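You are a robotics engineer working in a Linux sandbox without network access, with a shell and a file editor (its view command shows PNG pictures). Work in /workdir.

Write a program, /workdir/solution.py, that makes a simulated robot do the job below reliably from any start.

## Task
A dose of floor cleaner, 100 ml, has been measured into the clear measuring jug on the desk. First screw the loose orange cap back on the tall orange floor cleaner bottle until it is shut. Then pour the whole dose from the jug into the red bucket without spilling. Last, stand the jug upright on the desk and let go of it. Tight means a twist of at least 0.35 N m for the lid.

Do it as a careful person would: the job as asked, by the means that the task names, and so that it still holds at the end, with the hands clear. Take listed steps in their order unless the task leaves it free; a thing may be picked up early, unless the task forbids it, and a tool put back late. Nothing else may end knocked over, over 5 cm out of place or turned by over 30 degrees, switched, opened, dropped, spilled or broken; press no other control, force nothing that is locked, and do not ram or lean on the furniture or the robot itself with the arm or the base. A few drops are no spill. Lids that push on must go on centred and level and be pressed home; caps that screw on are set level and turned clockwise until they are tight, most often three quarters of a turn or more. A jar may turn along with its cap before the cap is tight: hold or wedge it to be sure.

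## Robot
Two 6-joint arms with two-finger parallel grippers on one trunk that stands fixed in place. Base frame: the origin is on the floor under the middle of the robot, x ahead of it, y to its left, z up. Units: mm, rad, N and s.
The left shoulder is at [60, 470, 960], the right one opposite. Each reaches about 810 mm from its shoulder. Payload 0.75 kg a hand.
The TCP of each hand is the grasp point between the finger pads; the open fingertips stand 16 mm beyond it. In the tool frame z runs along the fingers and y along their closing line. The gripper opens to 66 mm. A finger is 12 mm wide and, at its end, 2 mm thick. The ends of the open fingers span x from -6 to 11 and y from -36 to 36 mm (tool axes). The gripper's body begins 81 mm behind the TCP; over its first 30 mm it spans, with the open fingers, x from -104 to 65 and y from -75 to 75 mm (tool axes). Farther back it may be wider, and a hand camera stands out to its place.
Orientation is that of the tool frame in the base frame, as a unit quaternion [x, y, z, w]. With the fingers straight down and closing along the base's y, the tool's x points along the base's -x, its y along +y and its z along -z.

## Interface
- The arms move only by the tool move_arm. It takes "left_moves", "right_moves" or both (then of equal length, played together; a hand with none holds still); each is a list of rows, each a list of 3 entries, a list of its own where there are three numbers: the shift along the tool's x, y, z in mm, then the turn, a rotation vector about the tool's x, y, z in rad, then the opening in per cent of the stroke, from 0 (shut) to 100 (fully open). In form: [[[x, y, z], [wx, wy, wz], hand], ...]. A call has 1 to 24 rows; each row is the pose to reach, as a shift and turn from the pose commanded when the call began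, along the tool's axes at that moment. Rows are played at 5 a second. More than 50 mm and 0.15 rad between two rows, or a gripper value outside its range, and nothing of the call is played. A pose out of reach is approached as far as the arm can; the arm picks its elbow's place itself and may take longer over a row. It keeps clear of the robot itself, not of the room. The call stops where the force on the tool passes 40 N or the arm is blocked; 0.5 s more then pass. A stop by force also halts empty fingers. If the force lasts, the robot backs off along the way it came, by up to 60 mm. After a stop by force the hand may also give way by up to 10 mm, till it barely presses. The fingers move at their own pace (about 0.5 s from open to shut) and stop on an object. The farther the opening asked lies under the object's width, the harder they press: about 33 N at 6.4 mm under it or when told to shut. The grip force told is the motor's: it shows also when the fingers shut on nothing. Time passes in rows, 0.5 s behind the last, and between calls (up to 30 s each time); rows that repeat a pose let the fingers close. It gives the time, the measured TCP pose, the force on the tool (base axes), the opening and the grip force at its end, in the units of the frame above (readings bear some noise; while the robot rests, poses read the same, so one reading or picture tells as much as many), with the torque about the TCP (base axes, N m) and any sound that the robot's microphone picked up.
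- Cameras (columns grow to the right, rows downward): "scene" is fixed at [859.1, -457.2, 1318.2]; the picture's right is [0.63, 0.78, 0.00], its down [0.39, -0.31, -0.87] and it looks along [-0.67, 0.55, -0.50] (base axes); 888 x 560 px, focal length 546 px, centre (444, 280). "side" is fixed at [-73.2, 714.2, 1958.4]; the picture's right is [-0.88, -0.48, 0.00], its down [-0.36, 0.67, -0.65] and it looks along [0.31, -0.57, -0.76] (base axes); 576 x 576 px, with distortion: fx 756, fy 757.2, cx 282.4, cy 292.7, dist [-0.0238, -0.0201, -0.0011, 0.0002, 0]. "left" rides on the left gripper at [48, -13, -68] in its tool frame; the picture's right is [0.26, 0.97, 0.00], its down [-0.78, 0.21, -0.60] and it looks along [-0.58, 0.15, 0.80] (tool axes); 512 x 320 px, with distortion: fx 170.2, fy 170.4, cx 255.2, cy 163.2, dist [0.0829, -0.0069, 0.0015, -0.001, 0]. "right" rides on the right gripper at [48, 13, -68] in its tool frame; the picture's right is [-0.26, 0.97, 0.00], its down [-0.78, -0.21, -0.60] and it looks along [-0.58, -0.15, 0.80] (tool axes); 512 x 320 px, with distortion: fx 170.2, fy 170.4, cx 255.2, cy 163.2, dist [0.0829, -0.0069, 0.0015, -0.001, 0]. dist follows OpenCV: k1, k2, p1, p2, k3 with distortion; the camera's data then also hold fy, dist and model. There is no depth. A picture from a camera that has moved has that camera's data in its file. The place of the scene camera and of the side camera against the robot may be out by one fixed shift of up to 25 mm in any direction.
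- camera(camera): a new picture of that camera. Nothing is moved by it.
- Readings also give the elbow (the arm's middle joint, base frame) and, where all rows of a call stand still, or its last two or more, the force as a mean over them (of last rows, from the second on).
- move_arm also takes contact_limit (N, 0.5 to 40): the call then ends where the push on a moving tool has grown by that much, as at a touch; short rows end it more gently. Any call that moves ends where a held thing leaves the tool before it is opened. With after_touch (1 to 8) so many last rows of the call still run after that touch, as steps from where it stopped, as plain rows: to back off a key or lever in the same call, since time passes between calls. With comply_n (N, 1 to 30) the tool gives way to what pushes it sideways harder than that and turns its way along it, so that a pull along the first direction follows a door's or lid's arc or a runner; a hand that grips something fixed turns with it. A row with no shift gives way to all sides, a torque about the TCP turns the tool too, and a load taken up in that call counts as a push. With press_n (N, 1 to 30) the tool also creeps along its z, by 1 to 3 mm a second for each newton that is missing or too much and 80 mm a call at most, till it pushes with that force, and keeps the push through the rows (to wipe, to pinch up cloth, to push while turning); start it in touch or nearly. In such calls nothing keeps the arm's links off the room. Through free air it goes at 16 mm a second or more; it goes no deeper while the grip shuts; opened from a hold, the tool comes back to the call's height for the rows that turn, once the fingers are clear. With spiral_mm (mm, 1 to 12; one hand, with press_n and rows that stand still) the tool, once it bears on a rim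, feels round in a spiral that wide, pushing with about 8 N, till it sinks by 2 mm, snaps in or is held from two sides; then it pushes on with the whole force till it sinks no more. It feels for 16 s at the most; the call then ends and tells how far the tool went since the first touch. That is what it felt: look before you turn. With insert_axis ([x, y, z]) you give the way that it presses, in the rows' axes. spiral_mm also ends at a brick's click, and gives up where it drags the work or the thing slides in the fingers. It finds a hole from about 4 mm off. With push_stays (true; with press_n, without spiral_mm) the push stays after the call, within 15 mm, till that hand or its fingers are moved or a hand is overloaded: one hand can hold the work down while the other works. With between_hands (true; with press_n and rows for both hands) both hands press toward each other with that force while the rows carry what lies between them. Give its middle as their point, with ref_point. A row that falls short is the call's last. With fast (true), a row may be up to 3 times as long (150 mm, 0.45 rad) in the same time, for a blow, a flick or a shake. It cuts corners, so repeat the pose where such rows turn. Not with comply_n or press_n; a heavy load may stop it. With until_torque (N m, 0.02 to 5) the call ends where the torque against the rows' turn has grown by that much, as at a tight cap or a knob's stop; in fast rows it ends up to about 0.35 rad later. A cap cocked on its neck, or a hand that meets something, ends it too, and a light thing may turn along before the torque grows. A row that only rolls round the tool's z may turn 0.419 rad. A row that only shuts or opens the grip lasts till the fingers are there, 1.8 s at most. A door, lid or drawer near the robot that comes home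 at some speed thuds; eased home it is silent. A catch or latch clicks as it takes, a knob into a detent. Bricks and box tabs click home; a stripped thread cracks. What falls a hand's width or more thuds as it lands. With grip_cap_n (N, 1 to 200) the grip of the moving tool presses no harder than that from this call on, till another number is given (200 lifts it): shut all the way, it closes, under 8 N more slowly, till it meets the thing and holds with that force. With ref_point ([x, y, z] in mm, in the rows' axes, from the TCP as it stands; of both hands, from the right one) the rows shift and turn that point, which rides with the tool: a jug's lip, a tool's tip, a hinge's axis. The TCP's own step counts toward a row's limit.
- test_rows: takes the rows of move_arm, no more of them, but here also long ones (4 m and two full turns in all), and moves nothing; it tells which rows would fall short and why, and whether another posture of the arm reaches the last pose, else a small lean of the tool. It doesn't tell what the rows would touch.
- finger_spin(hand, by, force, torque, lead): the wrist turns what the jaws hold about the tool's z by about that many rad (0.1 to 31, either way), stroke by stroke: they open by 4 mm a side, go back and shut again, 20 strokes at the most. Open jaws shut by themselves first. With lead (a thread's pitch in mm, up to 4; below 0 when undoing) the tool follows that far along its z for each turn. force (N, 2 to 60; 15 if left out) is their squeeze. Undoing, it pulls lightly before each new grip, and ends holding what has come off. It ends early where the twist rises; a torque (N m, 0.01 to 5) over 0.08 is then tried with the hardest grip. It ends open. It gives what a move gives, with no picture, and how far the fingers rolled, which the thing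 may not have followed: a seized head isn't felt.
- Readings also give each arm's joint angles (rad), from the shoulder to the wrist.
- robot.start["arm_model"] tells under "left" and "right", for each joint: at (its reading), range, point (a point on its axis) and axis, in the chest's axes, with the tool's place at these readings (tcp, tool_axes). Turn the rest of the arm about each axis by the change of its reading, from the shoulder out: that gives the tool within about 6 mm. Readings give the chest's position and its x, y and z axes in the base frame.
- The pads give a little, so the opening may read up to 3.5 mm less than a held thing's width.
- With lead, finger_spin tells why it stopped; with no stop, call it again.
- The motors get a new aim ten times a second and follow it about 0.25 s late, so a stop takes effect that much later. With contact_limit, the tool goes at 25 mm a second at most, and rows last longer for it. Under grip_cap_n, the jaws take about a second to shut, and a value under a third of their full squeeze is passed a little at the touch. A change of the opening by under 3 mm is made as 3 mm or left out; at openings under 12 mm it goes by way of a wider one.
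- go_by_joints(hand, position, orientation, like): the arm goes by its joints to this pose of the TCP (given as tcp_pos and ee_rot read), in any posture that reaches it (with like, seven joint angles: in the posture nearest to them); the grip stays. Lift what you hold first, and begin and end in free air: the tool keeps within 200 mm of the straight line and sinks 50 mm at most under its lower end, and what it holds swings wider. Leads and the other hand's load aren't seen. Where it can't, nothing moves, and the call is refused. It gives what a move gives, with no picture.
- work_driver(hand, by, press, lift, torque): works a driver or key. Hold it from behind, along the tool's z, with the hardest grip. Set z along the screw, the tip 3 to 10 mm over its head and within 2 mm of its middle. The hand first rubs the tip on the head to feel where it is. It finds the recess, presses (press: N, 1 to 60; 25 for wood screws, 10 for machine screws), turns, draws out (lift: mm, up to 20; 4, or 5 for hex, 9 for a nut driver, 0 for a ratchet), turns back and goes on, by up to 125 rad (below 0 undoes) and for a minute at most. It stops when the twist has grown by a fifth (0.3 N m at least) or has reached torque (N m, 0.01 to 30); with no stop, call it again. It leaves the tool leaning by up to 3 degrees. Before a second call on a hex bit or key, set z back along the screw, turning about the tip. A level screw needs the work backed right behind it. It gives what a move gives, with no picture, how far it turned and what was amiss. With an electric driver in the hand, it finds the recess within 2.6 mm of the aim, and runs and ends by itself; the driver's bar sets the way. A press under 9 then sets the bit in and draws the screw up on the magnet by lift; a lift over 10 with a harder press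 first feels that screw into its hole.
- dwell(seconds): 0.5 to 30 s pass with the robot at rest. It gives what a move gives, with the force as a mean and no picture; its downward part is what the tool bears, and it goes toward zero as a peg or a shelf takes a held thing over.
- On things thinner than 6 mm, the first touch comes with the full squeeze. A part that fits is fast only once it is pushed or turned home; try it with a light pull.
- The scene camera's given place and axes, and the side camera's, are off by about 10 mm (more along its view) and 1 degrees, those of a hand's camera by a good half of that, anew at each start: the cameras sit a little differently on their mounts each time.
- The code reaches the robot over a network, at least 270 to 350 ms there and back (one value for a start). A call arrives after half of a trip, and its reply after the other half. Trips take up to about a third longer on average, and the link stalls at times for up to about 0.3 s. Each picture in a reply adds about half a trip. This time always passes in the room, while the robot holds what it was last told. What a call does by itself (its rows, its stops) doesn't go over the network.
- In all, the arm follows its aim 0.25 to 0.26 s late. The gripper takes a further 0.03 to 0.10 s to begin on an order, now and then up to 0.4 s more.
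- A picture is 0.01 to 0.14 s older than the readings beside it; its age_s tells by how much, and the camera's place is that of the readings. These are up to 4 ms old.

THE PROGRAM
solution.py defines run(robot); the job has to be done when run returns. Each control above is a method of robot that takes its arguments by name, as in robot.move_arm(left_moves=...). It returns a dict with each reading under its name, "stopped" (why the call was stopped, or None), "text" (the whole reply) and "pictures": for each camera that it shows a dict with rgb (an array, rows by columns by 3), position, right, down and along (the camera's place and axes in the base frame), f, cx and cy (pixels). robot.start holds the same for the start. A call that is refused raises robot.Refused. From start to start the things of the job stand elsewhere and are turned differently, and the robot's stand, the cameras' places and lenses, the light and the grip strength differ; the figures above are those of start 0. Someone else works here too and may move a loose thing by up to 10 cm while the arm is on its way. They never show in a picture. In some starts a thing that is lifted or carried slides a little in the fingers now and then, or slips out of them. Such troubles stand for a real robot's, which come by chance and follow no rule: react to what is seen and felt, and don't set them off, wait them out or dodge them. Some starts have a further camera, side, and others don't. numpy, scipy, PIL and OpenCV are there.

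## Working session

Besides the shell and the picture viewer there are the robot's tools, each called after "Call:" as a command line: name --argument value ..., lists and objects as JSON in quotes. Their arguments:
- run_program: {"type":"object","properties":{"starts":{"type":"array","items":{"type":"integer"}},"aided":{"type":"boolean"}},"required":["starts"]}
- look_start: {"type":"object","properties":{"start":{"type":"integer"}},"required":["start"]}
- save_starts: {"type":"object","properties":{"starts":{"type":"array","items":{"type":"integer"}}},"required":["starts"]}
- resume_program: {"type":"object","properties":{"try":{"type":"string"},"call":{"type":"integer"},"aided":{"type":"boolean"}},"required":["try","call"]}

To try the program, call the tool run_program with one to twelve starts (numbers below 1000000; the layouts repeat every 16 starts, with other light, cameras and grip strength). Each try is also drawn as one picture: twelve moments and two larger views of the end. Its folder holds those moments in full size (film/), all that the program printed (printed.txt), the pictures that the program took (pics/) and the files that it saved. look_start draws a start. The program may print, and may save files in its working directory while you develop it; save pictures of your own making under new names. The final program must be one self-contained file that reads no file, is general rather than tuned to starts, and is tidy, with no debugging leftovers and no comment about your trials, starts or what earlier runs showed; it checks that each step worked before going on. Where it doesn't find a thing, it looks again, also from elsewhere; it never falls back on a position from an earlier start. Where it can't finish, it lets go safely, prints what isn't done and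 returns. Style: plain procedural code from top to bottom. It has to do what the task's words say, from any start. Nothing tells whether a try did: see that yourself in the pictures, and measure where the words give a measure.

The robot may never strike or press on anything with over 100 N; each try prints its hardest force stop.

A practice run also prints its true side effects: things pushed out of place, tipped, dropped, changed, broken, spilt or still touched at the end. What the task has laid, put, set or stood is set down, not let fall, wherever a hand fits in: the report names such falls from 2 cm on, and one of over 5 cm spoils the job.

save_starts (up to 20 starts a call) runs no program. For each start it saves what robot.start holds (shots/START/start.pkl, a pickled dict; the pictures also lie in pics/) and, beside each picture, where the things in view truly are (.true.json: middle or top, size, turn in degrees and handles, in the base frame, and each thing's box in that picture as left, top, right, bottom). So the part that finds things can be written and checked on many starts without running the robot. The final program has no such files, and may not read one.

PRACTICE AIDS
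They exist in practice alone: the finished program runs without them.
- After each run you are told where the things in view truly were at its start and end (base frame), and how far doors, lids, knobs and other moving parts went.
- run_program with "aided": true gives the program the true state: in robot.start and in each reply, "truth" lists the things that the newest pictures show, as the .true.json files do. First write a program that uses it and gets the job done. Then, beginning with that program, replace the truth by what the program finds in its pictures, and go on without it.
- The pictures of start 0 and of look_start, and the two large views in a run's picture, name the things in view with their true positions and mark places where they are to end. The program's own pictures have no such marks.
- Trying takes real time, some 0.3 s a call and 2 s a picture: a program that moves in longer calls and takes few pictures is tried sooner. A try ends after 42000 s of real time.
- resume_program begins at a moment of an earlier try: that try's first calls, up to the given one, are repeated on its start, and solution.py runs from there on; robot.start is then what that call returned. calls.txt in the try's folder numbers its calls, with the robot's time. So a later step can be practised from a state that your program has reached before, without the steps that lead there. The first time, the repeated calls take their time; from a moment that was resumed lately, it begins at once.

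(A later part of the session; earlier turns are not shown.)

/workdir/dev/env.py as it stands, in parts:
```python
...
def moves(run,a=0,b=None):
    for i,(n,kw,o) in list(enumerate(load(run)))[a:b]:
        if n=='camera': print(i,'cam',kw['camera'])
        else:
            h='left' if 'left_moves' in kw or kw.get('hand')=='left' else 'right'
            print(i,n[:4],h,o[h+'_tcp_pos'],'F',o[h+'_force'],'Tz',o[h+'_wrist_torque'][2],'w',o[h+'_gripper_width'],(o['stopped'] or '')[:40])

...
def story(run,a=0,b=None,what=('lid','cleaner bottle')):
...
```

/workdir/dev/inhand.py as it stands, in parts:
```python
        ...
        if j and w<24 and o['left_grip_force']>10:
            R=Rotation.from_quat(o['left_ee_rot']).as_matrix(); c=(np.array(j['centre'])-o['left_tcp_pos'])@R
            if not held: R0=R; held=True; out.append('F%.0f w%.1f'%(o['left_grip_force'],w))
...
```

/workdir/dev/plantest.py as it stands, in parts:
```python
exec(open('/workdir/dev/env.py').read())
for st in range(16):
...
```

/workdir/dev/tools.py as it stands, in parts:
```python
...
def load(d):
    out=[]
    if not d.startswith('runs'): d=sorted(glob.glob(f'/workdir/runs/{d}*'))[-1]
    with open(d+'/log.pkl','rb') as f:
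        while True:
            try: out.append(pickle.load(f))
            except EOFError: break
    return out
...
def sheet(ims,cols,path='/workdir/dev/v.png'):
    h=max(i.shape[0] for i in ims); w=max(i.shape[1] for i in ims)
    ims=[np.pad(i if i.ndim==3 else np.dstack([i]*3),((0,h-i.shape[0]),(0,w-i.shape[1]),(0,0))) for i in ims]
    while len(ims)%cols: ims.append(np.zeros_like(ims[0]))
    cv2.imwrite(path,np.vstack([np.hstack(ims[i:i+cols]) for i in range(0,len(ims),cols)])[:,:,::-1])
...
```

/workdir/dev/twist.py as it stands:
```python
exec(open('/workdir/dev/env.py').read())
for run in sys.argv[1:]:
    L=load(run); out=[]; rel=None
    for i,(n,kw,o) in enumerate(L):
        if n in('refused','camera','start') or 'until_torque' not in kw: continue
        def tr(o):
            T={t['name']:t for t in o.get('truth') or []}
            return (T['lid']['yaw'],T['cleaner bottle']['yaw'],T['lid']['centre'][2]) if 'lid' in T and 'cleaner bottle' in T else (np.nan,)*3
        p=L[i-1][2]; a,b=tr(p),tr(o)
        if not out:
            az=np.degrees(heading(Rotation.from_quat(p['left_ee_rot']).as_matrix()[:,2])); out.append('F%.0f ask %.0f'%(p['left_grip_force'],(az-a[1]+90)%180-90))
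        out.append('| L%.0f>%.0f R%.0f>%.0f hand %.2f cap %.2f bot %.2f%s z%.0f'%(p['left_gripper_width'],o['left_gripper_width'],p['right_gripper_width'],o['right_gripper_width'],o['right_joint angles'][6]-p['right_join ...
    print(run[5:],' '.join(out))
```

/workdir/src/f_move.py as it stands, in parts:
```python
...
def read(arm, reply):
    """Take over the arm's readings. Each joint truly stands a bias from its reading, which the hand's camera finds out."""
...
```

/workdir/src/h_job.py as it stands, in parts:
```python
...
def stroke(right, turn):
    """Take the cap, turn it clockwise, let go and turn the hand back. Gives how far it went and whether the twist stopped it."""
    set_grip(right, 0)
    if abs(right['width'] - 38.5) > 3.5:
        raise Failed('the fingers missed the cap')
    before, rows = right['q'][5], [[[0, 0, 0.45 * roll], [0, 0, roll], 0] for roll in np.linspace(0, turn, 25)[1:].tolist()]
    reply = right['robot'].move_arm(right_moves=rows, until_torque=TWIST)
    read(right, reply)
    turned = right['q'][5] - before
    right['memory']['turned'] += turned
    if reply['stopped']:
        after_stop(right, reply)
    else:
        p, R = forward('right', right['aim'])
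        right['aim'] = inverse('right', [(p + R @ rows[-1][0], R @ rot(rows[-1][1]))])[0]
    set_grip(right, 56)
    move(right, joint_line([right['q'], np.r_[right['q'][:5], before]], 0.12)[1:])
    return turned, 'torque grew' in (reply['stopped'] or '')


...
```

Call:
run_program --starts '[0,6,10,12,13,14,15,25]' --aided true

```text
start 0: the program ran to its end; ended at 451 s after 237 calls; force stops 0; side effects: none; picture: runs/035_start0/film.png
truly, at the start (base frame, mm): cleaner bottle middle [425.0, -145.0, 854.0], turned -51.0 degrees; measuring jug middle [345.0, -10.0, 802.0], turned 180.0 degrees; bucket middle [421.0, 210.0, 862.0], turned 99.0 degrees; office desk top [400.0, 30.0, 730.0], turned -90.0 degrees; bucket handle middle [544.0, 229.0, 968.0], turned to 93.0 degrees (shut 93.0, open -93.0); printer scan key middle [607.0, -112.0, 922.0], slid to -0.0 (shut 0.0, open 2.0)
truly, at the end (base frame, mm): cleaner bottle middle [422.0, -149.0, 854.0], turned -21.0 degrees; measuring jug middle [342.0, -1.0, 802.0], turned -177.0 degrees; bucket middle [421.0, 210.0, 862.0], turned 99.0 degrees; office desk top [400.0, 30.0, 730.0], turned -90.0 degrees; lid middle [422.0, -149.0, 970.0], turned 130.0 degrees; bucket handle middle [544.0, 229.0, 968.0], turned to 93.0 degrees (shut 93.0, open -93.0)
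truly, parts that move: bucket handle turns from 93 (shut) to -93 (open) degrees: 93 at the start, 93 to 93 on the way, 93 at the end; printer scan key slides from 0 (shut) to 2 (open) mm: -0 at the start, -0 to -0 on the way, -0 at the end; printer copy key slides from 0 (shut) to 2 (open) mm: -0 at the start, -0 to -0 on the way, -0 at the end; printer power key slides from 0 (shut) to 2 (open) mm: -0 at the start, -0 to -0 on the way, -0 at the end; ink hatch turns from 0 (shut) to 95 (open) degrees: -0 at the start, -0 to -0 on the way, -0 at the end; printer output flap turns from 0 (shut) to 90 (open) degrees: 0 at the start, 0 to 0 on the way, 0 at the end; keyboard z key slides from 0 (shut) to 2 (open) mm: -0 at the start, -0 to -0 on the way, -0 at the end; keyboard a key slides from 0 (shut) to 2 (open) mm: -0 at the start, -0 to -0 on the way, -0 at the end
 bottle#22 w32.2; f9; cap#59 w37.7; f12 u17 s-2 z985 t27; f12 u2 s-2 z973 t1; hook True #102
 2.38 2.29! 0.06! jug#197 w2.6; blue 0.73; blue 0.45; f7;The cap is tight, the dose is in the bucket and the jug stands on the desk.

start 6: the program ran to its end; ended at 505 s after 244 calls; force stops 0; side effects: bucket was pushed out of place; picture: runs/035_start6/film.png
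truly, at the start (base frame, mm): cleaner bottle middle [424.0, -141.0, 854.0], turned -47.0 degrees; measuring jug middle [302.0, -101.0, 802.0], turned -180.0 degrees; bucket middle [372.0, 221.0, 862.0], turned 180.0 degrees; office desk top [350.0, 30.0, 730.0], turned -90.0 degrees; bucket handle middle [373.0, 345.0, 968.0], turned to 93.0 degrees (shut 93.0, open -93.0); keyboard save key middle [385.0, -472.0, 746.0], slid to -0.0 (shut 0.0, open 2.0); keyboard print key middle [381.0, -524.0, 746.0], slid to -0.0 (shut 0.0, open 2.0); keyboard space key middle [388.0, -420.0, 746.0], slid to -0.0 (shut 0.0, open 2.0); keyboard v key middle [411.0, -470.0, 746.0], slid to -0.0 (shut 0.0, open 2.0); keyboard b key middle [410.0, -489.0, 746.0], slid to -0.0 (shut 0.0, open 2.0); keyboard c key middle [412.0, -451.0, 746.0], slid to -0.0 (shut 0.0, open 2.0); keyboard n key middle [408.0, -508.0, 746.0], slid to -0.0 (shut 0.0, open 2.0); keyboard x key middle [414.0, -432.0, 746.0], slid to -0.0 (shut 0.0, open 2.0); keyboard m key middle [407.0, -527.0, 746.0], slid to -0.0 (shut 0.0, open 2.0); keyboard z key middle [415.0, -413.0, 746.0], slid to -0.0 (shut 0.0, open 2.0); keyboard g key middle [429.0, -486.0, 746.0], slid to -0.0 (shut 0.0, open 2.0)
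truly, at the end (base frame, mm): cleaner bottle middle [429.0, -139.0, 854.0], turned -45.0 degrees; measuring jug middle [316.0, 11.0, 802.0], turned -173.0 degrees; bucket middle [382.0, 276.0, 862.0], turned 177.0 degrees; office desk top [350.0, 30.0, 730.0], turned -90.0 degrees; bucket handle middle [387.0, 400.0, 968.0], turned to 93.0 degrees (shut 93.0, open -93.0); lid middle [429.0, -139.0, 970.0], turned -94.0 degrees
truly, parts that move: bucket handle turns from 93 (shut) to -93 (open) degrees: 93 at the start, 93 to 93 on the way, 93 at the end; keyboard save key slides from 0 (shut) to 2 (open) mm: -0 at the start, -0 to -0 on the way, -0 at the end; keyboard print key slides from 0 (shut) to 2 (open) mm: -0 at the start, -0 to -0 on the way, -0 at the end; keyboard space key slides from 0 (shut) to 2 (open) mm: -0 at the start, -0 to -0 on the way, -0 at the end; keyboard v key slides from 0 (shut) to 2 (open) mm: -0 at the start, -0 to -0 on the way, -0 at the end; keyboard b key slides from 0 (shut) to 2 (open) mm: -0 at the start, -0 to -0 on the way, -0 at the end; keyboard c key slides from 0 (shut) to 2 (open) mm: -0 at the start, -0 to -0 on the way, -0 at the end; keyboard n key slides from 0 (shut) to 2 (open) mm: -0 at the start, -0 to -0 on the way, -0 at the end
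 jug#27 w3.7; f8; cap#75 w37.8; f16 u20 s3 z986 t26; f10 u1 s1 z973 t1; hook True #123
 2.39 2.22! 0.06! jug#207 w3.7; blue 0.40; blue 0.22; f8;The cap is tight, the dose is in the bucket and the jug stands on the desk.

start 10: the program ran to its end; ended at 475 s after 249 calls; force stops 0; side effects: none; picture: runs/035_start10/film.png
truly, at the start (base frame, mm): cleaner bottle middle [446.0, -123.0, 854.0], turned -101.0 degrees; measuring jug middle [345.0, 40.0, 802.0], turned 180.0 degrees; bucket middle [400.0, 240.0, 862.0], turned -90.0 degrees; office desk top [400.0, 80.0, 730.0], turned -90.0 degrees; bucket handle middle [276.0, 240.0, 968.0], turned to 93.0 degrees (shut 93.0, open -93.0); keyboard print key middle [431.0, -474.0, 746.0], slid to -0.0 (shut 0.0, open 2.0); keyboard mail key middle [428.0, -526.0, 746.0], slid to -0.0 (shut 0.0, open 2.0); keyboard save key middle [435.0, -422.0, 746.0], slid to -0.0 (shut 0.0, open 2.0); keyboard m key middle [457.0, -477.0, 746.0], slid to -0.0 (shut 0.0, open 2.0); keyboard n key middle [458.0, -458.0, 746.0], slid to -0.0 (shut 0.0, open 2.0); keyboard back key middle [455.0, -506.0, 746.0], slid to -0.0 (shut 0.0, open 2.0); keyboard b key middle [460.0, -439.0, 746.0], slid to -0.0 (shut 0.0, open 2.0); keyboard enter key middle [453.0, -534.0, 746.0], slid to -0.0 (shut 0.0, open 2.0); keyboard v key middle [461.0, -420.0, 746.0], slid to -0.0 (shut 0.0, open 2.0); keyboard space key middle [438.0, -370.0, 746.0], slid to -0.0 (shut 0.0, open 2.0); keyboard c key middle [462.0, -401.0, 746.0], slid to -0.0 (shut 0.0, open 2.0)
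truly, at the end (base frame, mm): cleaner bottle middle [446.0, -115.0, 854.0], turned -19.0 degrees; measuring jug middle [341.0, 45.0, 802.0], turned -173.0 degrees; bucket middle [400.0, 240.0, 862.0], turned -90.0 degrees; office desk top [400.0, 80.0, 730.0], turned -90.0 degrees; bucket handle middle [276.0, 240.0, 968.0], turned to 93.0 degrees (shut 93.0, open -93.0); lid middle [446.0, -115.0, 970.0], turned 178.0 degrees
truly, parts that move: bucket handle turns from 93 (shut) to -93 (open) degrees: 93 at the start, 93 to 93 on the way, 93 at the end; keyboard print key slides from 0 (shut) to 2 (open) mm: -0 at the start, -0 to -0 on the way, -0 at the end; keyboard mail key slides from 0 (shut) to 2 (open) mm: -0 at the start, -0 to -0 on the way, -0 at the end; keyboard save key slides from 0 (shut) to 2 (open) mm: -0 at the start, -0 to -0 on the way, -0 at the end; keyboard m key slides from 0 (shut) to 2 (open) mm: -0 at the start, -0 to -0 on the way, -0 at the end; keyboard n key slides from 0 (shut) to 2 (open) mm: -0 at the start, -0 to -0 on the way, -0 at the end; keyboard back key slides from 0 (shut) to 2 (open) mm: -0 at the start, -0 to -0 on the way, -0 at the end; keyboard b key slides from 0 (shut) to 2 (open) mm: -0 at the start, -0 to -0 on the way, -0 at the end
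 bottle#23 w33.0; f9; cap#68 w38.6; f13 u19 s-4 z985 t25; f11 u1 s-1 z974 t4; hook True #116
 2.40 2.39 2.35 0.21! jug#214 w2.7; blue 0.73; blue 0.36; f23;The cap is tight, the dose is in the bucket and the jug stands on the desk.

start 12: the program ran to its end; ended at 460 s after 227 calls; force stops 0; side effects: none; picture: runs/035_start12/film.png
truly, at the start (base frame, mm): cleaner bottle middle [539.0, -165.0, 854.0], turned 63.0 degrees; measuring jug middle [395.0, 40.0, 802.0], turned 180.0 degrees; bucket middle [450.0, 240.0, 862.0], turned -90.0 degrees; office desk top [450.0, 80.0, 730.0], turned -90.0 degrees; bucket handle middle [326.0, 240.0, 968.0], turned to 93.0 degrees (shut 93.0, open -93.0)
truly, at the end (base frame, mm): cleaner bottle middle [509.0, -150.0, 854.0], turned 140.0 degrees; measuring jug middle [391.0, 45.0, 802.0], turned -173.0 degrees; bucket middle [450.0, 240.0, 862.0], turned -90.0 degrees; office desk top [450.0, 80.0, 730.0], turned -90.0 degrees; bucket handle middle [326.0, 240.0, 968.0], turned to 93.0 degrees (shut 93.0, open -93.0); lid middle [509.0, -150.0, 970.0], turned -28.0 degrees
truly, parts that move: bucket handle turns from 93 (shut) to -93 (open) degrees: 93 at the start, 93 to 93 on the way, 93 at the end; printer scan key slides from 0 (shut) to 2 (open) mm: -0 at the start, -0 to -0 on the way, -0 at the end; printer copy key slides from 0 (shut) to 2 (open) mm: -0 at the start, -0 to -0 on the way, -0 at the end; printer power key slides from 0 (shut) to 2 (open) mm: -0 at the start, -0 to -0 on the way, -0 at the end; keyboard space key slides from 0 (shut) to 2 (open) mm: -0 at the start, -0 to -0 on the way, -0 at the end; keyboard z key slides from 0 (shut) to 2 (open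) mm: -0 at the start, -0 to -0 on the way, -0 at the end; ink hatch turns from 0 (shut) to 95 (open) degrees: -0 at the start, -0 to -0 on the way, -0 at the end; keyboard a key slides from 0 (shut) to 2 (open) mm: -0 at the start, -0 to -0 on the way, -0 at the end
 bottle#20 w32.8; f21; cap#60 w38.4; f14 u19 s-0 z986 t27; f12 u3 s-1 z975 t5; hook True #102
 2.39 2.26! 0.08! jug#192 w2.5; blue 0.66; blue 0.37; f16;The cap is tight, the dose is in the bucket and the jug stands on the desk.

start 13: the program ran to its end; ended at 509 s after 259 calls; force stops 0; side effects: none; picture: runs/035_start13/film.png
truly, at the start (base frame, mm): cleaner bottle middle [386.0, -197.0, 854.0], turned -141.0 degrees; measuring jug middle [295.0, -10.0, 802.0], turned 180.0 degrees; bucket middle [340.0, 200.0, 862.0], turned 5.0 degrees; office desk top [350.0, 30.0, 730.0], turned -90.0 degrees; bucket handle middle [350.0, 76.0, 968.0], turned to 93.0 degrees (shut 93.0, open -93.0); printer scan key middle [557.0, -112.0, 922.0], slid to -0.0 (shut 0.0, open 2.0); printer copy key middle [557.0, -76.0, 922.0], slid to -0.0 (shut 0.0, open 2.0); printer power key middle [557.0, -40.0, 922.0], slid to -0.0 (shut 0.0, open 2.0)
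truly, at the end (base frame, mm): cleaner bottle middle [389.0, -193.0, 854.0], turned 139.0 degrees; measuring jug middle [297.0, -12.0, 802.0], turned -177.0 degrees; bucket middle [340.0, 200.0, 862.0], turned 5.0 degrees; office desk top [350.0, 30.0, 730.0], turned -90.0 degrees; lid middle [389.0, -193.0, 970.0], turned -91.0 degrees; bucket handle middle [350.0, 76.0, 968.0], turned to 93.0 degrees (shut 93.0, open -93.0); keyboard save key middle [385.0, -472.0, 746.0], slid to -0.0 (shut 0.0, open 2.0)
truly, parts that move: bucket handle turns from 93 (shut) to -93 (open) degrees: 93 at the start, 93 to 93 on the way, 93 at the end; printer scan key slides from 0 (shut) to 2 (open) mm: -0 at the start, -0 to -0 on the way, -0 at the end; printer copy key slides from 0 (shut) to 2 (open) mm: -0 at the start, -0 to -0 on the way, -0 at the end; printer power key slides from 0 (shut) to 2 (open) mm: -0 at the start, -0 to -0 on the way, -0 at the end; keyboard space key slides from 0 (shut) to 2 (open) mm: -0 at the start, -0 to -0 on the way, -0 at the end; keyboard z key slides from 0 (shut) to 2 (open) mm: -0 at the start, -0 to -0 on the way, -0 at the end; ink hatch turns from 0 (shut) to 95 (open) degrees: -0 at the start, -0 to -0 on the way, -0 at the end; keyboard a key slides from 0 (shut) to 2 (open) mm: -0 at the start, -0 to -0 on the way, -0 at the end
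 bottle#21 w33.1; f8; cap#62 w38.5; f12 u19 s-2 z985 t26; f11 u2 s-3 z973 t1; hook True #107
 2.39 2.39 2.37 0.30!Trouble in pouring the dose: the jug is not where it was.
 jug#220 w3.2; blue 0.76; blue 0.49; f8;The cap is tight, the dose is in the bucket and the jug stands on the desk.

start 14: the program ran to its end; ended at 534 s after 272 calls; force stops 0; side effects: jug tipped; jug was dropped, not set down; picture: runs/035_start14/film.png
truly, at the start (base frame, mm): cleaner bottle middle [447.0, -66.0, 854.0], turned 139.0 degrees; measuring jug middle [345.0, 90.0, 802.0], turned 180.0 degrees; bucket middle [406.0, 298.0, 862.0], turned -87.0 degrees; office desk top [400.0, 130.0, 730.0], turned -90.0 degrees; bucket handle middle [282.0, 292.0, 968.0], turned to 93.0 degrees (shut 93.0, open -93.0); keyboard mail key middle [428.0, -476.0, 746.0], slid to -0.0 (shut 0.0, open 2.0); printer power key middle [607.0, 60.0, 922.0], slid to -0.0 (shut 0.0, open 2.0); keyboard print key middle [431.0, -424.0, 746.0], slid to -0.0 (shut 0.0, open 2.0); keyboard enter key middle [453.0, -484.0, 746.0], slid to -0.0 (shut 0.0, open 2.0); keyboard back key middle [455.0, -456.0, 746.0], slid to -0.0 (shut 0.0, open 2.0); keyboard m key middle [457.0, -427.0, 746.0], slid to -0.0 (shut 0.0, open 2.0); keyboard save key middle [435.0, -372.0, 746.0], slid to -0.0 (shut 0.0, open 2.0); keyboard n key middle [458.0, -408.0, 746.0], slid to -0.0 (shut 0.0, open 2.0); printer copy key middle [607.0, 24.0, 922.0], slid to -0.0 (shut 0.0, open 2.0); keyboard l key middle [474.0, -462.0, 746.0], slid to -0.0 (shut 0.0, open 2.0); keyboard k key middle [475.0, -443.0, 746.0], slid to -0.0 (shut 0.0, open 2.0)
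truly, at the end (base frame, mm): cleaner bottle middle [444.0, -90.0, 854.0], turned 152.0 degrees; measuring jug middle [407.0, 323.0, 800.0], turned 162.0 degrees; bucket middle [419.0, 322.0, 862.0], turned -83.0 degrees; office desk top [400.0, 130.0, 730.0], turned -90.0 degrees; bucket handle middle [296.0, 306.0, 968.0], turned to 93.0 degrees (shut 93.0, open -93.0)
truly, parts that move: bucket handle turns from 93 (shut) to -93 (open) degrees: 93 at the start, 93 to 93 on the way, 93 at the end; keyboard mail key slides from 0 (shut) to 2 (open) mm: -0 at the start, -0 to -0 on the way, -0 at the end; printer power key slides from 0 (shut) to 2 (open) mm: -0 at the start, -0 to -0 on the way, -0 at the end; keyboard print key slides from 0 (shut) to 2 (open) mm: -0 at the start, -0 to -0 on the way, -0 at the end; keyboard enter key slides from 0 (shut) to 2 (open) mm: -0 at the start, -0 to -0 on the way, -0 at the end; keyboard back key slides from 0 (shut) to 2 (open) mm: -0 at the start, -0 to -0 on the way, -0 at the end; keyboard m key slides from 0 (shut) to 2 (open) mm: -0 at the start, -0 to -0 on the way, -0 at the end; keyboard save key slides from 0 (shut) to 2 (open) mm: -0 at the start, -0 to -0 on the way, -0 at the end
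 bottle#20 w32.8; f9; cap#53 w38.4; f13 u20 s1 z985 t26; f11 u1 s-1 z973 t1; hook True #101
 2.40 2.39 2.36 0.15! jug#200 w2.6; blue 0.71; !210 the held thing left th;Trouble in pouring the dose: the jug slipped out of the fingers.
Trouble in pouring the dose: the jug cannot be found.
Trouble in pouring the dose: the jug cannot be found.
Trouble in pouring the dose: the jug cannot be found.
Not done: pouring the dose; standing the jug on the desk

start 15: the program ran to its end; ended at 136 s after 58 calls; force stops 0; side effects: none; picture: runs/035_start15/film.png
truly, at the start (base frame, mm): cleaner bottle middle [413.0, -154.0, 854.0], turned 56.0 degrees; measuring jug middle [345.0, 40.0, 802.0], turned 180.0 degrees; bucket middle [400.0, 240.0, 862.0], turned -90.0 degrees; office desk top [400.0, 80.0, 730.0], turned -90.0 degrees; bucket handle middle [276.0, 240.0, 968.0], turned to 93.0 degrees (shut 93.0, open -93.0); keyboard print key middle [431.0, -474.0, 746.0], slid to -0.0 (shut 0.0, open 2.0); keyboard mail key middle [428.0, -526.0, 746.0], slid to -0.0 (shut 0.0, open 2.0); keyboard save key middle [435.0, -422.0, 746.0], slid to -0.0 (shut 0.0, open 2.0); keyboard m key middle [457.0, -477.0, 746.0], slid to -0.0 (shut 0.0, open 2.0); keyboard n key middle [458.0, -458.0, 746.0], slid to -0.0 (shut 0.0, open 2.0); keyboard back key middle [455.0, -506.0, 746.0], slid to -0.0 (shut 0.0, open 2.0); keyboard b key middle [460.0, -439.0, 746.0], slid to -0.0 (shut 0.0, open 2.0); keyboard enter key middle [453.0, -534.0, 746.0], slid to -0.0 (shut 0.0, open 2.0); keyboard v key middle [461.0, -420.0, 746.0], slid to -0.0 (shut 0.0, open 2.0); keyboard space key middle [438.0, -370.0, 746.0], slid to -0.0 (shut 0.0, open 2.0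); keyboard j key middle [476.0, -474.0, 746.0], slid to -0.0 (shut 0.0, open 2.0)
truly, at the end (base frame, mm): cleaner bottle middle [413.0, -154.0, 854.0], turned 56.0 degrees; measuring jug middle [345.0, 40.0, 802.0], turned 180.0 degrees; bucket middle [400.0, 240.0, 862.0], turned -90.0 degrees; office desk top [400.0, 80.0, 730.0], turned -90.0 degrees; bucket handle middle [276.0, 240.0, 968.0], turned to 93.0 degrees (shut 93.0, open -93.0)
truly, parts that move: bucket handle turns from 93 (shut) to -93 (open) degrees: 93 at the start, 93 to 93 on the way, 93 at the end; keyboard print key slides from 0 (shut) to 2 (open) mm: -0 at the start, -0 to -0 on the way, -0 at the end; keyboard mail key slides from 0 (shut) to 2 (open) mm: -0 at the start, -0 to -0 on the way, -0 at the end; keyboard save key slides from 0 (shut) to 2 (open) mm: -0 at the start, -0 to -0 on the way, -0 at the end; keyboard m key slides from 0 (shut) to 2 (open) mm: -0 at the start, -0 to -0 on the way, -0 at the end; keyboard n key slides from 0 (shut) to 2 (open) mm: -0 at the start, -0 to -0 on the way, -0 at the end; keyboard back key slides from 0 (shut) to 2 (open) mm: -0 at the start, -0 to -0 on the way, -0 at the end; keyboard b key slides from 0 (shut) to 2 (open) mm: -0 at the start, -0 to -0 on the way, -0 at the end
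Trouble in putting the cap on: the cap has been moved.
Trouble in putting the cap on: the cap has been moved.
Trouble in putting the cap on: the cap has been moved.
Trouble in putting the cap on: the cap has been moved.
Not done: putting the cap on; screwing the cap tight; pouring the dose; standing the jug on the desk

start 25: the program ran to its end; ended at 479 s after 231 calls; force stops 0; side effects: none; picture: runs/035_start25/film.png
truly, at the start (base frame, mm): cleaner bottle middle [351.0, -219.0, 854.0], turned 68.0 degrees; measuring jug middle [302.0, -31.0, 802.0], turned 173.0 degrees; bucket middle [350.0, 190.0, 862.0], turned -90.0 degrees; office desk top [350.0, 30.0, 730.0], turned -90.0 degrees; bucket handle middle [226.0, 190.0, 968.0], turned to 93.0 degrees (shut 93.0, open -93.0); printer scan key middle [557.0, -112.0, 922.0], slid to -0.0 (shut 0.0, open 2.0); printer copy key middle [557.0, -76.0, 922.0], slid to -0.0 (shut 0.0, open 2.0); printer power key middle [557.0, -40.0, 922.0], slid to -0.0 (shut 0.0, open 2.0)
truly, at the end (base frame, mm): cleaner bottle middle [360.0, -195.0, 854.0], turned 151.0 degrees; measuring jug middle [301.0, -31.0, 802.0], turned 178.0 degrees; bucket middle [350.0, 190.0, 862.0], turned -90.0 degrees; office desk top [350.0, 30.0, 730.0], turned -90.0 degrees; bucket handle middle [226.0, 190.0, 968.0], turned to 93.0 degrees (shut 93.0, open -93.0); lid middle [360.0, -195.0, 970.0], turned 145.0 degrees
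truly, parts that move: bucket handle turns from 93 (shut) to -93 (open) degrees: 93 at the start, 93 to 93 on the way, 93 at the end; printer scan key slides from 0 (shut) to 2 (open) mm: -0 at the start, -0 to -0 on the way, -0 at the end; printer copy key slides from 0 (shut) to 2 (open) mm: -0 at the start, -0 to -0 on the way, -0 at the end; printer power key slides from 0 (shut) to 2 (open) mm: -0 at the start, -0 to -0 on the way, -0 at the end; keyboard space key slides from 0 (shut) to 2 (open) mm: -0 at the start, -0 to -0 on the way, -0 at the end; ink hatch turns from 0 (shut) to 95 (open) degrees: -0 at the start, -0 to -0 on the way, -0 at the end; keyboard z key slides from 0 (shut) to 2 (open) mm: -0 at the start, -0 to -0 on the way, -0 at the end; keyboard a key slides from 0 (shut) to 2 (open) mm: -0 at the start, -0 to -0 on the way, -0 at the end
 bottle#18 w32.8; f9; cap#56 w37.8; f15 u19 s1 z986 t25; f9 u1 s1 z973 t1; hook True #102
 2.40 2.24! 0.07! jug#192 w2.4; blue 0.63; blue 0.39; f8;The cap is tight, the dose is in the bucket and the jug stands on the desk.
```

```bash
cd /workdir; python3 -c "
exec(open('dev/env.py').read())
story('runs/035_start14',199,212,('measuring jug','bucket')); story('runs/035_start6',205,228,('measuring jug','bucket'));"; python3 dev/twist.py runs/035_start{10,13,14}
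```

```text
199 L4 [317,61,862] [3,-4,6] q2 1.37 w34  jug [345,90,802] y180.0 t0 buc [406,298,862] y-87.0 t0
200 L4 [318,62,861] [-4,7,5] q2 1.37 w3  jug [341,92,803] y-174.0 t1 buc [406,298,862] y-87.0 t0
201 L6 [315,64,870] [-1,1,-12] q2 1.34 w3  jug [338,96,812] y-174.0 t2 buc [406,298,862] y-87.0 t0
202 cam l jug [338,96,813] y-174.0 t2 buc [406,298,862] y-87.0 t0
203 cam s jug [338,95,813] y-174.0 t2 buc [406,298,862] y-87.0 t0
204 L24 [242,109,1091] [11,-18,6] q2 1.30 w3  jug [249,116,993] y-177.0 t20 buc [406,298,862] y-87.0 t0
205 L11 [198,180,1134] [12,-12,7] q2 1.58 w2  jug [186,173,1032] y178.0 t35 buc [406,298,862] y-87.0 t0
206 cam s jug [186,173,1032] y178.0 t35 buc [406,298,862] y-87.0 t0
207 L14 [306,199,1183] [-15,6,-13] q2 1.43 w3  jug [279,163,1085] y-169.0 t52 buc [406,298,862] y-87.0 t0
208 cam s jug [279,163,1085] y-169.0 t52 buc [406,298,862] y-87.0 t0
209 L24 [356,242,1180] [15,-3,0] q2 1.65 w3  jug [328,179,1094] y-166.0 t67 buc [406,298,862] y-87.0 t0
210 L24 [375,299,1176] [3,1,0] q2 1.86 w0 STOP jug [405,324,800] y162.0 t86 buc [419,322,862] y-83.0 t0
211 R4 [259,-450,1172] [1,1,3] q2 1.62 w66  jug [407,323,800] y162.0 t86 buc [419,322,862] y-83.0 t0
205 L3 [277,42,873] [1,-1,5] q2 1.53 w34  jug [310,7,802] y-179.0 t0 buc [382,276,862] y177.0 t0
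206 L4 [278,41,862] [1,-2,7] q2 1.55 w34  jug [310,7,802] y-179.0 t0 buc [382,276,862] y177.0 t0
207 L4 [279,41,862] [-1,-1,6] q2 1.55 w4  jug [314,11,803] y-173.0 t1 buc [382,276,862] y177.0 t0
208 L6 [278,46,872] [0,-1,-12] q2 1.52 w4  jug [311,17,812] y-173.0 t1 buc [382,276,862] y177.0 t0
209 cam l jug [311,17,812] y-173.0 t1 buc [382,276,862] y177.0 t0
210 cam s jug [311,17,813] y-173.0 t1 buc [382,276,862] y177.0 t0
211 L24 [230,66,1074] [10,-20,4] q2 1.07 w4  jug [261,56,1007] y-148.0 t12 buc [382,276,862] y177.0 t0
212 L21 [169,168,1127] [8,-12,2] q2 1.61 w4  jug [178,166,1055] y-98.0 t34 buc [382,276,862] y177.0 t0
213 cam s jug [178,167,1054] y-98.0 t35 buc [382,276,862] y177.0 t0
214 L14 [272,178,1170] [-7,3,-6] q2 1.48 w4  jug [266,160,1102] y-68.0 t54 buc [382,276,862] y177.0 t0
215 cam s jug [267,160,1102] y-68.0 t54 buc [382,276,862] y177.0 t0
216 L24 [325,213,1164] [14,-6,0] q2 1.70 w4  jug [320,174,1107] y-39.0 t72 buc [382,276,862] y177.0 t0
217 L24 [348,269,1152] [2,-2,3] q2 1.91 w4  jug [341,210,1119] y-11.0 t96 buc [382,276,862] y177.0 t0
218 L10 [353,285,1152] [0,-2,2] q2 1.96 w4  jug [345,222,1129] y-2.0 t105 buc [382,276,862] y177.0 t0
219 R0 [260,-448,1179] [1,1,1] q2 1.61 w66  jug [346,222,1129] y-2.0 t105 buc [382,276,862] y177.0 t0
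220 L24 [338,239,1159] [1,1,-8] q2 1.80 w4  jug [333,190,1111] y-27.0 t82 buc [382,276,862] y177.0 t0
221 L24 [297,189,1170] [-12,5,-10] q2 1.54 w4  jug [291,163,1106] y-57.0 t60 buc [382,276,862] y177.0 t0
222 L24 [171,166,1122] [9,-10,5] q2 1.61 w4  jug [180,166,1050] y-97.0 t33 buc [382,276,862] y177.0 t0
223 L24 [250,52,1057] [2,-1,5] q2 1.08 w4  jug [284,34,993] y-159.0 t6 buc [382,276,862] y177.0 t0
224 L20 [277,41,886] [0,-2,5] q2 1.52 w4  jug [312,10,827] y-173.0 t1 buc [382,276,862] y177.0 t0
225 cam l jug [312,10,827] y-173.0 t1 buc [382,276,862] y177.0 t0
226 L2 [280,41,879] [-1,1,3] q2 1.53 w4  jug [314,10,821] y-173.0 t1 buc [382,276,862] y177.0 t0
227 L5 [280,42,872] [0,-2,4] q2 1.54 w4  jug [315,11,813] y-173.0 t1 buc [382,276,862] y177.0 t0
035_start10 F21 ask 2 | L42>42 R39>39 hand 2.40 cap 2.39 bot -0.00 z978 | L42>42 R38>38 hand 2.39 cap 2.41 bot -0.00 z972 | L42>42 R39>38 hand 2.35 cap 2.16 bot 0.07 z970 | L42>43 R38>38 hand 0.21 cap 0.05 bot 0.02! z970
035_start13 F24 ask -3 | L37>37 R38>38 hand 2.39 cap 2.39 bot -0.00 z974 | L37>37 R38>38 hand 2.39 cap 2.39 bot -0.00 z972 | L37>37 R38>38 hand 2.37 cap 2.32 bot 0.05 z971 | L37>37 R38>38 hand 0.30 cap 0.14 bot 0.16! z970
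035_start14 F27 ask 11 | L43>43 R38>38 hand 2.40 cap 2.41 bot -0.00 z980 | L43>43 R38>38 hand 2.39 cap 2.37 bot 0.02 z972 | L43>43 R39>38 hand 2.36 cap 2.37 bot -0.00 z971 | L43>43 R39>39 hand 0.15 cap 0.14 bot 0.02! z971
```

View /workdir/runs/035_start14/film.png

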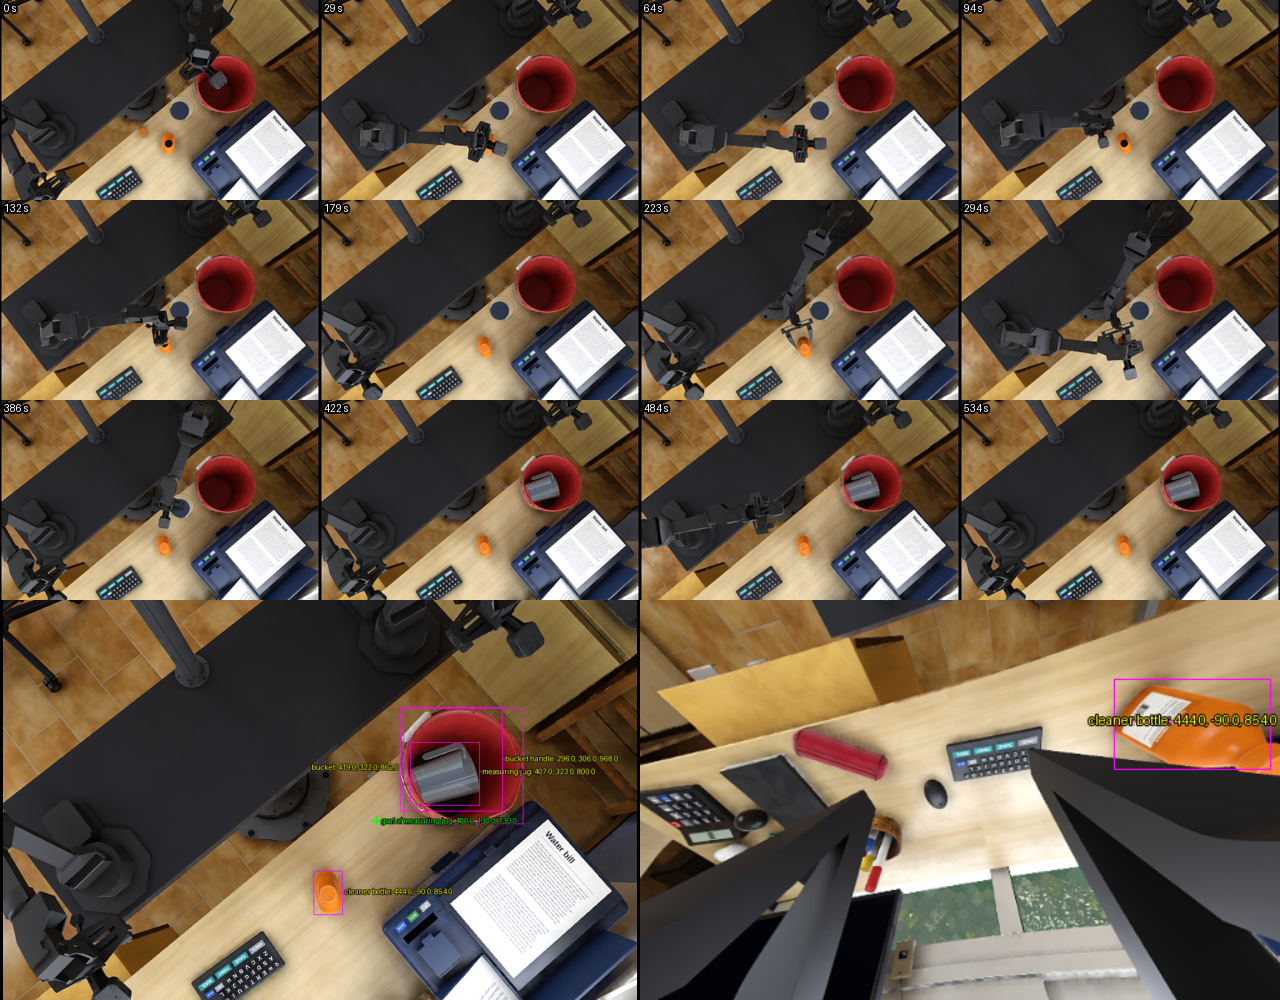

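```bash
cd /workdir && cat > /tmp/t.py <<'E'
exec(open('/workdir/dev/env.py').read())
def inhand(run,a,b,what='measuring jug',h='left'):
  for i,(n,kw,o) in list(enumerate(load(run)))[a:b]:
    if n=='camera': continue
    T={t['name']:t for t in o.get('truth') or []}; j=T[what]
    R=Rotation.from_quat(o[h+'_ee_rot']).as_matrix()
    print(i,o['t'],((np.array(j['centre'])-o[h+'_tcp_pos'])@R).round(),'w',o[h+'_gripper_width'],o[h+'_grip_force'],'tilt',j['tilt'],'yaw',j['yaw'],j.get('foot_top_z'),o['text'][o['text'].find('sound'):][:60] if 'sound' in o['text'] else '')
inhand('runs/035_start14',200,211); print(); inhand('runs/035_start10',214,228); print()
L=load('runs/035_start14'); print(L[210][2]['stopped'])
story('runs/035_start14',141,153)
prev=None
for i,(n,kw,o) in enumerate(load('runs/035_start6')):
    T={t['name']:t for t in o.get('truth') or []}
    if 'bucket' in T and T['bucket']['centre']!=prev: prev=T['bucket']['centre']; print(i,n,prev,o.get('left_tcp_pos'),o.get('right_tcp_pos'),T.get('measuring jug',{}).get('centre'))
E
python3 /tmp/t.py
```

```text
200 383.1 [ 4. 35. 60.] w 2.6 26.3 tilt 1 yaw -174.0 [728.0, 878.0] 
201 385.2 [ 4. 36. 60.] w 2.6 27.1 tilt 2 yaw -174.0 [738.0, 887.0] 
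204 392.0 [-1. 35. 92.] w 2.6 26.6 tilt 20 yaw -177.0 [889.0, 1096.0] 
205 395.1 [ 2. 44. 94.] w 2.4 26.9 tilt 35 yaw 178.0 [913.0, 1151.0] 
207 399.4 [ 5. 52. 95.] w 2.6 26.4 tilt 52 yaw -169.0 [958.0, 1212.0] 
209 406.1 [10. 61. 91.] w 2.6 27.3 tilt 67 yaw -166.0 [969.0, 1219.0] 
210 411.8 [  0. 372. -63.] w 0.0 21.0 tilt 86 yaw 162.0 [691.0, 910.0] 

214 388.1 [20. 40. 63.] w 2.7 23.2 tilt 2 yaw -174.0 [728.0, 879.0] 
215 390.1 [20. 40. 63.] w 2.7 23.5 tilt 2 yaw -174.0 [745.0, 897.0] 
218 396.8 [19. 38. 63.] w 2.7 23.3 tilt 19 yaw -177.0 [923.0, 1128.0] 
219 399.6 [19. 37. 63.] w 2.5 23.1 tilt 34 yaw 179.0 [937.0, 1175.0] 
221 404.2 [18. 36. 71.] w 2.5 22.7 tilt 54 yaw -166.0 [966.0, 1222.0] 
223 410.5 [16. 35. 71.] w 2.5 22.9 tilt 71 yaw -165.0 [983.0, 1229.0] 
224 416.1 [12. 33. 72.] w 2.5 22.9 tilt 95 yaw 169.0 [1010.0, 1233.0] 
225 419.0 [16. 33. 66.] w 2.5 22.9 tilt 104 yaw 154.0 [1013.0, 1253.0] 
226 423.8 [16. 33. 66.] w 2.5 23.2 tilt 104 yaw 153.0 [1012.0, 1252.0] 
227 429.5 [19. 34. 66.] w 2.5 23.2 tilt 81 yaw -178.0 [994.0, 1224.0] 

stopped in row 23 (left hand): the held thing left the tool; the commanded pose is now the measured one
141 R2 [453,-93,1025] [7,10,-1] q2 0.53 w66  lid [451,-93,973] y-32.0 t0 bot [450,-92,854] y153.0 t0
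142 R2 [452,-94,1029] [-4,-4,-9] q2 0.52 w66  lid [451,-93,973] y-32.0 t0 bot [450,-92,854] y153.0 t0
143 cam r lid [451,-93,973] y-32.0 t0 bot [450,-92,854] y153.0 t0
144 R3 [451,-92,1000] [-5,-5,2] q2 0.62 w66  lid [451,-93,973] y-32.0 t0 bot [450,-92,854] y153.0 t0
145 R2 [452,-94,993] [-18,-16,-6] q2 0.62 w66  lid [451,-93,973] y-32.0 t0 bot [450,-92,854] y153.0 t0
146 R2 [452,-94,995] [-23,-22,-10] q2 0.60 w66  lid [451,-93,973] y-32.0 t0 bot [450,-92,854] y153.0 t0
147 R4 [453,-94,988] [26,26,8] q2 0.68 w66  lid [451,-93,973] y-32.0 t0 bot [450,-92,854] y153.0 t0
148 R2 [452,-93,982] [-14,-14,-4] q2 0.68 w66  lid [451,-93,973] y-32.0 t0 bot [450,-92,854] y153.0 t0
149 R2 [451,-93,985] [10,9,-2] q2 0.68 w66  lid [451,-93,973] y-32.0 t0 bot [450,-92,854] y153.0 t0
150 R4 [451,-93,986] [1,0,-1] q2 0.69 w38  lid [450,-93,973] y-32.0 t0 bot [450,-93,854] y153.0 t0
151 R24 [452,-92,993] [-11,-12,-11] q2 0.67 w38  lid [450,-92,980] y-170.0 t2 bot [450,-93,854] y153.0 t0
152 R4 [451,-92,993] [8,8,2] q2 0.67 w56  lid [450,-93,973] y-169.0 t0 bot [450,-93,854] y153.0 t0
0 start [372.0, 221.0, 862.0] [300.4, 470.7, 1158.3] [300.5, -470.1, 1158.3] [302.0, -101.0, 802.0]
33 move_arm [378.0, 245.0, 863.0] [269.5, 49.8, 881.4] [249.9, -441.2, 1172.8] [303.0, 12.0, 831.0]
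34 move_arm [378.0, 247.0, 862.0] [269.9, 52.5, 877.7] [249.8, -441.2, 1172.9] [303.0, 15.0, 827.0]
53 move_arm [380.0, 258.0, 868.0] [281.4, 72.5, 927.2] [249.5, -441.2, 1173.3] [310.0, 7.0, 802.0]
55 move_arm [382.0, 276.0, 862.0] [263.6, 387.8, 1186.6] [249.4, -441.2, 1173.4] [310.0, 7.0, 802.0]
```

```bash
cd /workdir; cat > /tmp/t.py <<'E'
exec(open('/workdir/dev/env.py').read())
ims=[]
for st in (10,12,0,6):
    L=load('runs/035_start%d'%st); k=[i for i,(n,kw,o) in enumerate(L) if n=='camera' and kw['camera']=='left'][-2:]
    ims+=[L[i][2]['pictures']['left']['rgb'].copy() for i in k]
sheet(ims[::2][:3]+ims[1::2][:3],3)
E
python3 /tmp/t.py
```

```text
(no output)
```

View /workdir/dev/v.png

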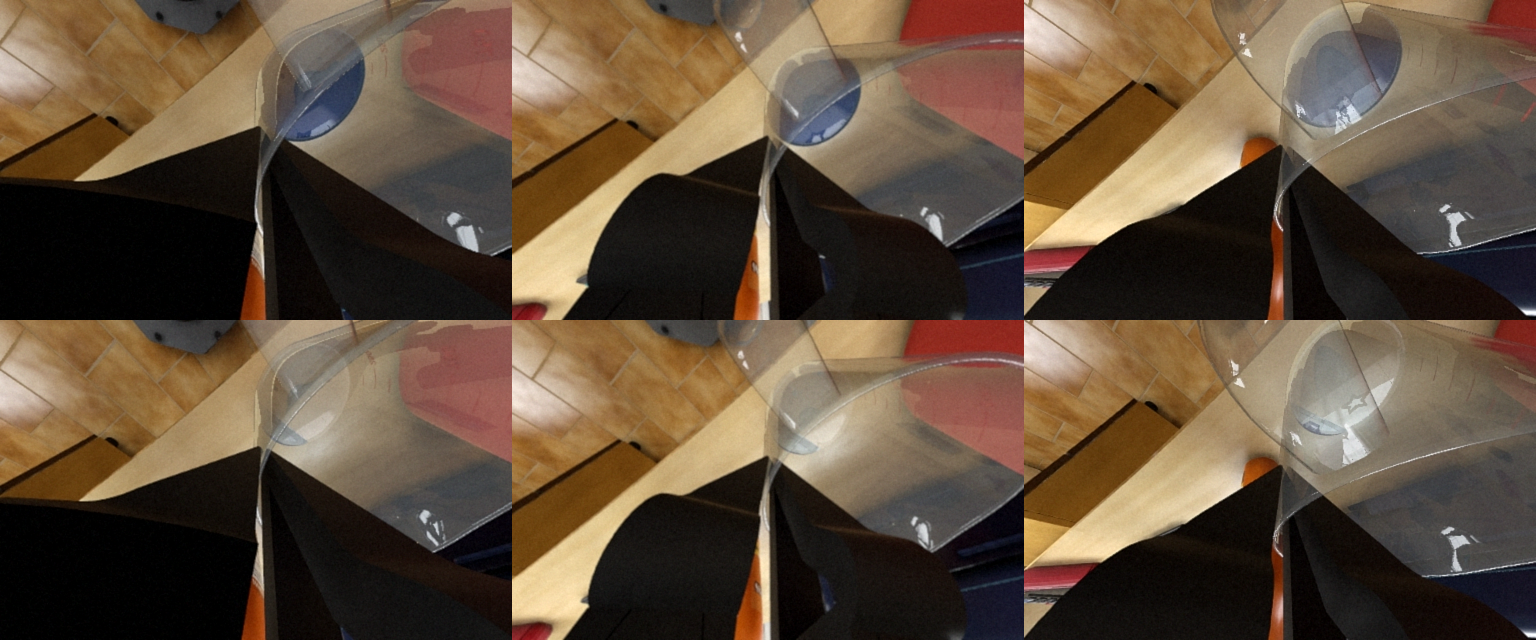

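```bash
cd /workdir && cat > /tmp/t.py <<'E'
exec(open('/workdir/dev/env.py').read())
for run in sorted(glob.glob('runs/035_start*'))+['runs/034_start2','runs/034_start7']:
    L=load(run); k=[i for i,(n,kw,o) in enumerate(L) if 'until_torque' in kw]
    if k:
        p0=np.array(L[k[0]-2][2]['right_tcp_pos'])
        print(run[5:],'q2 %.2f'%L[k[0]][2]['right_joint angles'][3],' | '.join(' '.join(str((L[j][2]['right_tcp_pos']-p0).round().astype(int).tolist()).replace(' ','') for j in (i-1,i,i+2)) for i in k))
E
python3 /tmp/t.py; python3 dev/trace.py runs/035_start15 '
_c=check_unmoved
def check_unmoved(arm,names):
    global fill
    _f=fill
    def fill(view,name,spot,shifts):
        f,c=_f(view,name,spot,shifts); near=np.linalg.norm(shifts,axis=1)<10
        print(RB.n,name,"clear %.2f near %.2f max %.2f"%(c[near].min(),f[near].max(),f.max()),shifts[f.argmax()])
        if name=="cap":
            im=overlay(view,np.zeros(6),{"cap":spot}); im[view["clear"]<.5]//=2; draw(im,project(view,outline(view,solid(name,spot+shifts[f.argmax()]),30)[0]),1,(255,0,255),dots=True); IMS.append(im)
        return f,c
    try: _c(arm,names)
    except Failed: raise StopIteration("x")
    finally: fill=_f
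'
```

```text
035_start0 q2 1.25 [0,-1,-1] [0,-3,-2] [-2,-2,-1] | [-1,-2,-1] [-1,-2,-2] [-1,-3,-2] | [-1,-2,-1] [-1,-2,-1] [-1,-3,-2]
035_start10 q2 0.87 [0,0,1] [-1,2,6] [2,1,6] | [2,2,6] [0,1,5] [2,1,7] | [1,1,7] [1,1,6] [0,1,7] | [1,1,8] [1,1,8] [1,2,7]
035_start12 q2 0.56 [0,0,0] [1,0,-2] [1,-1,0] | [1,0,0] [1,-1,0] [2,-1,0] | [1,-1,-2] [0,0,-2] [0,0,-2]
035_start13 q2 1.52 [1,0,1] [0,0,2] [0,0,3] | [0,-1,3] [0,0,3] [0,-1,4] | [0,-1,4] [0,-1,2] [0,0,3] | [0,0,3] [-1,2,3] [-1,1,2]
035_start14 q2 0.67 [0,0,1] [0,0,8] [0,1,4] | [0,1,5] [2,-3,4] [0,2,7] | [0,1,7] [2,-4,6] [0,1,6] | [0,1,6] [0,1,6] [0,1,6]
035_start25 q2 1.55 [0,0,0] [-3,0,-1] [-2,-1,-1] | [-2,-1,-1] [-4,0,-2] [-3,0,-2] | [-3,0,-2] [-3,0,-2] [-3,0,-2]
035_start6 q2 1.13 [0,0,0] [-2,2,-2] [-2,1,-5] | [-2,1,-5] [-1,1,-7] [-1,1,-7] | [-2,1,-7] [-2,1,-7] [-1,1,-8]
034_start2 q2 0.49 [0,0,0] [0,-1,2] [0,-1,3] | [0,-1,3] [1,-3,2] [1,-2,-1] | [0,-2,0] [0,-1,-1] [0,-2,-4] | [0,-2,-4] [0,-1,-4] [0,-2,-2]
034_start7 q2 0.71 [0,0,0] [-2,2,-2] [-1,0,-4] | [0,1,-4] [-2,2,-6] [-2,2,-6] | [-2,2,-6] [-2,2,-6] [-2,2,-6]
10 cap clear 1.00 near 0.00 max 0.30 [-51.  21.   0.]
end: x
```

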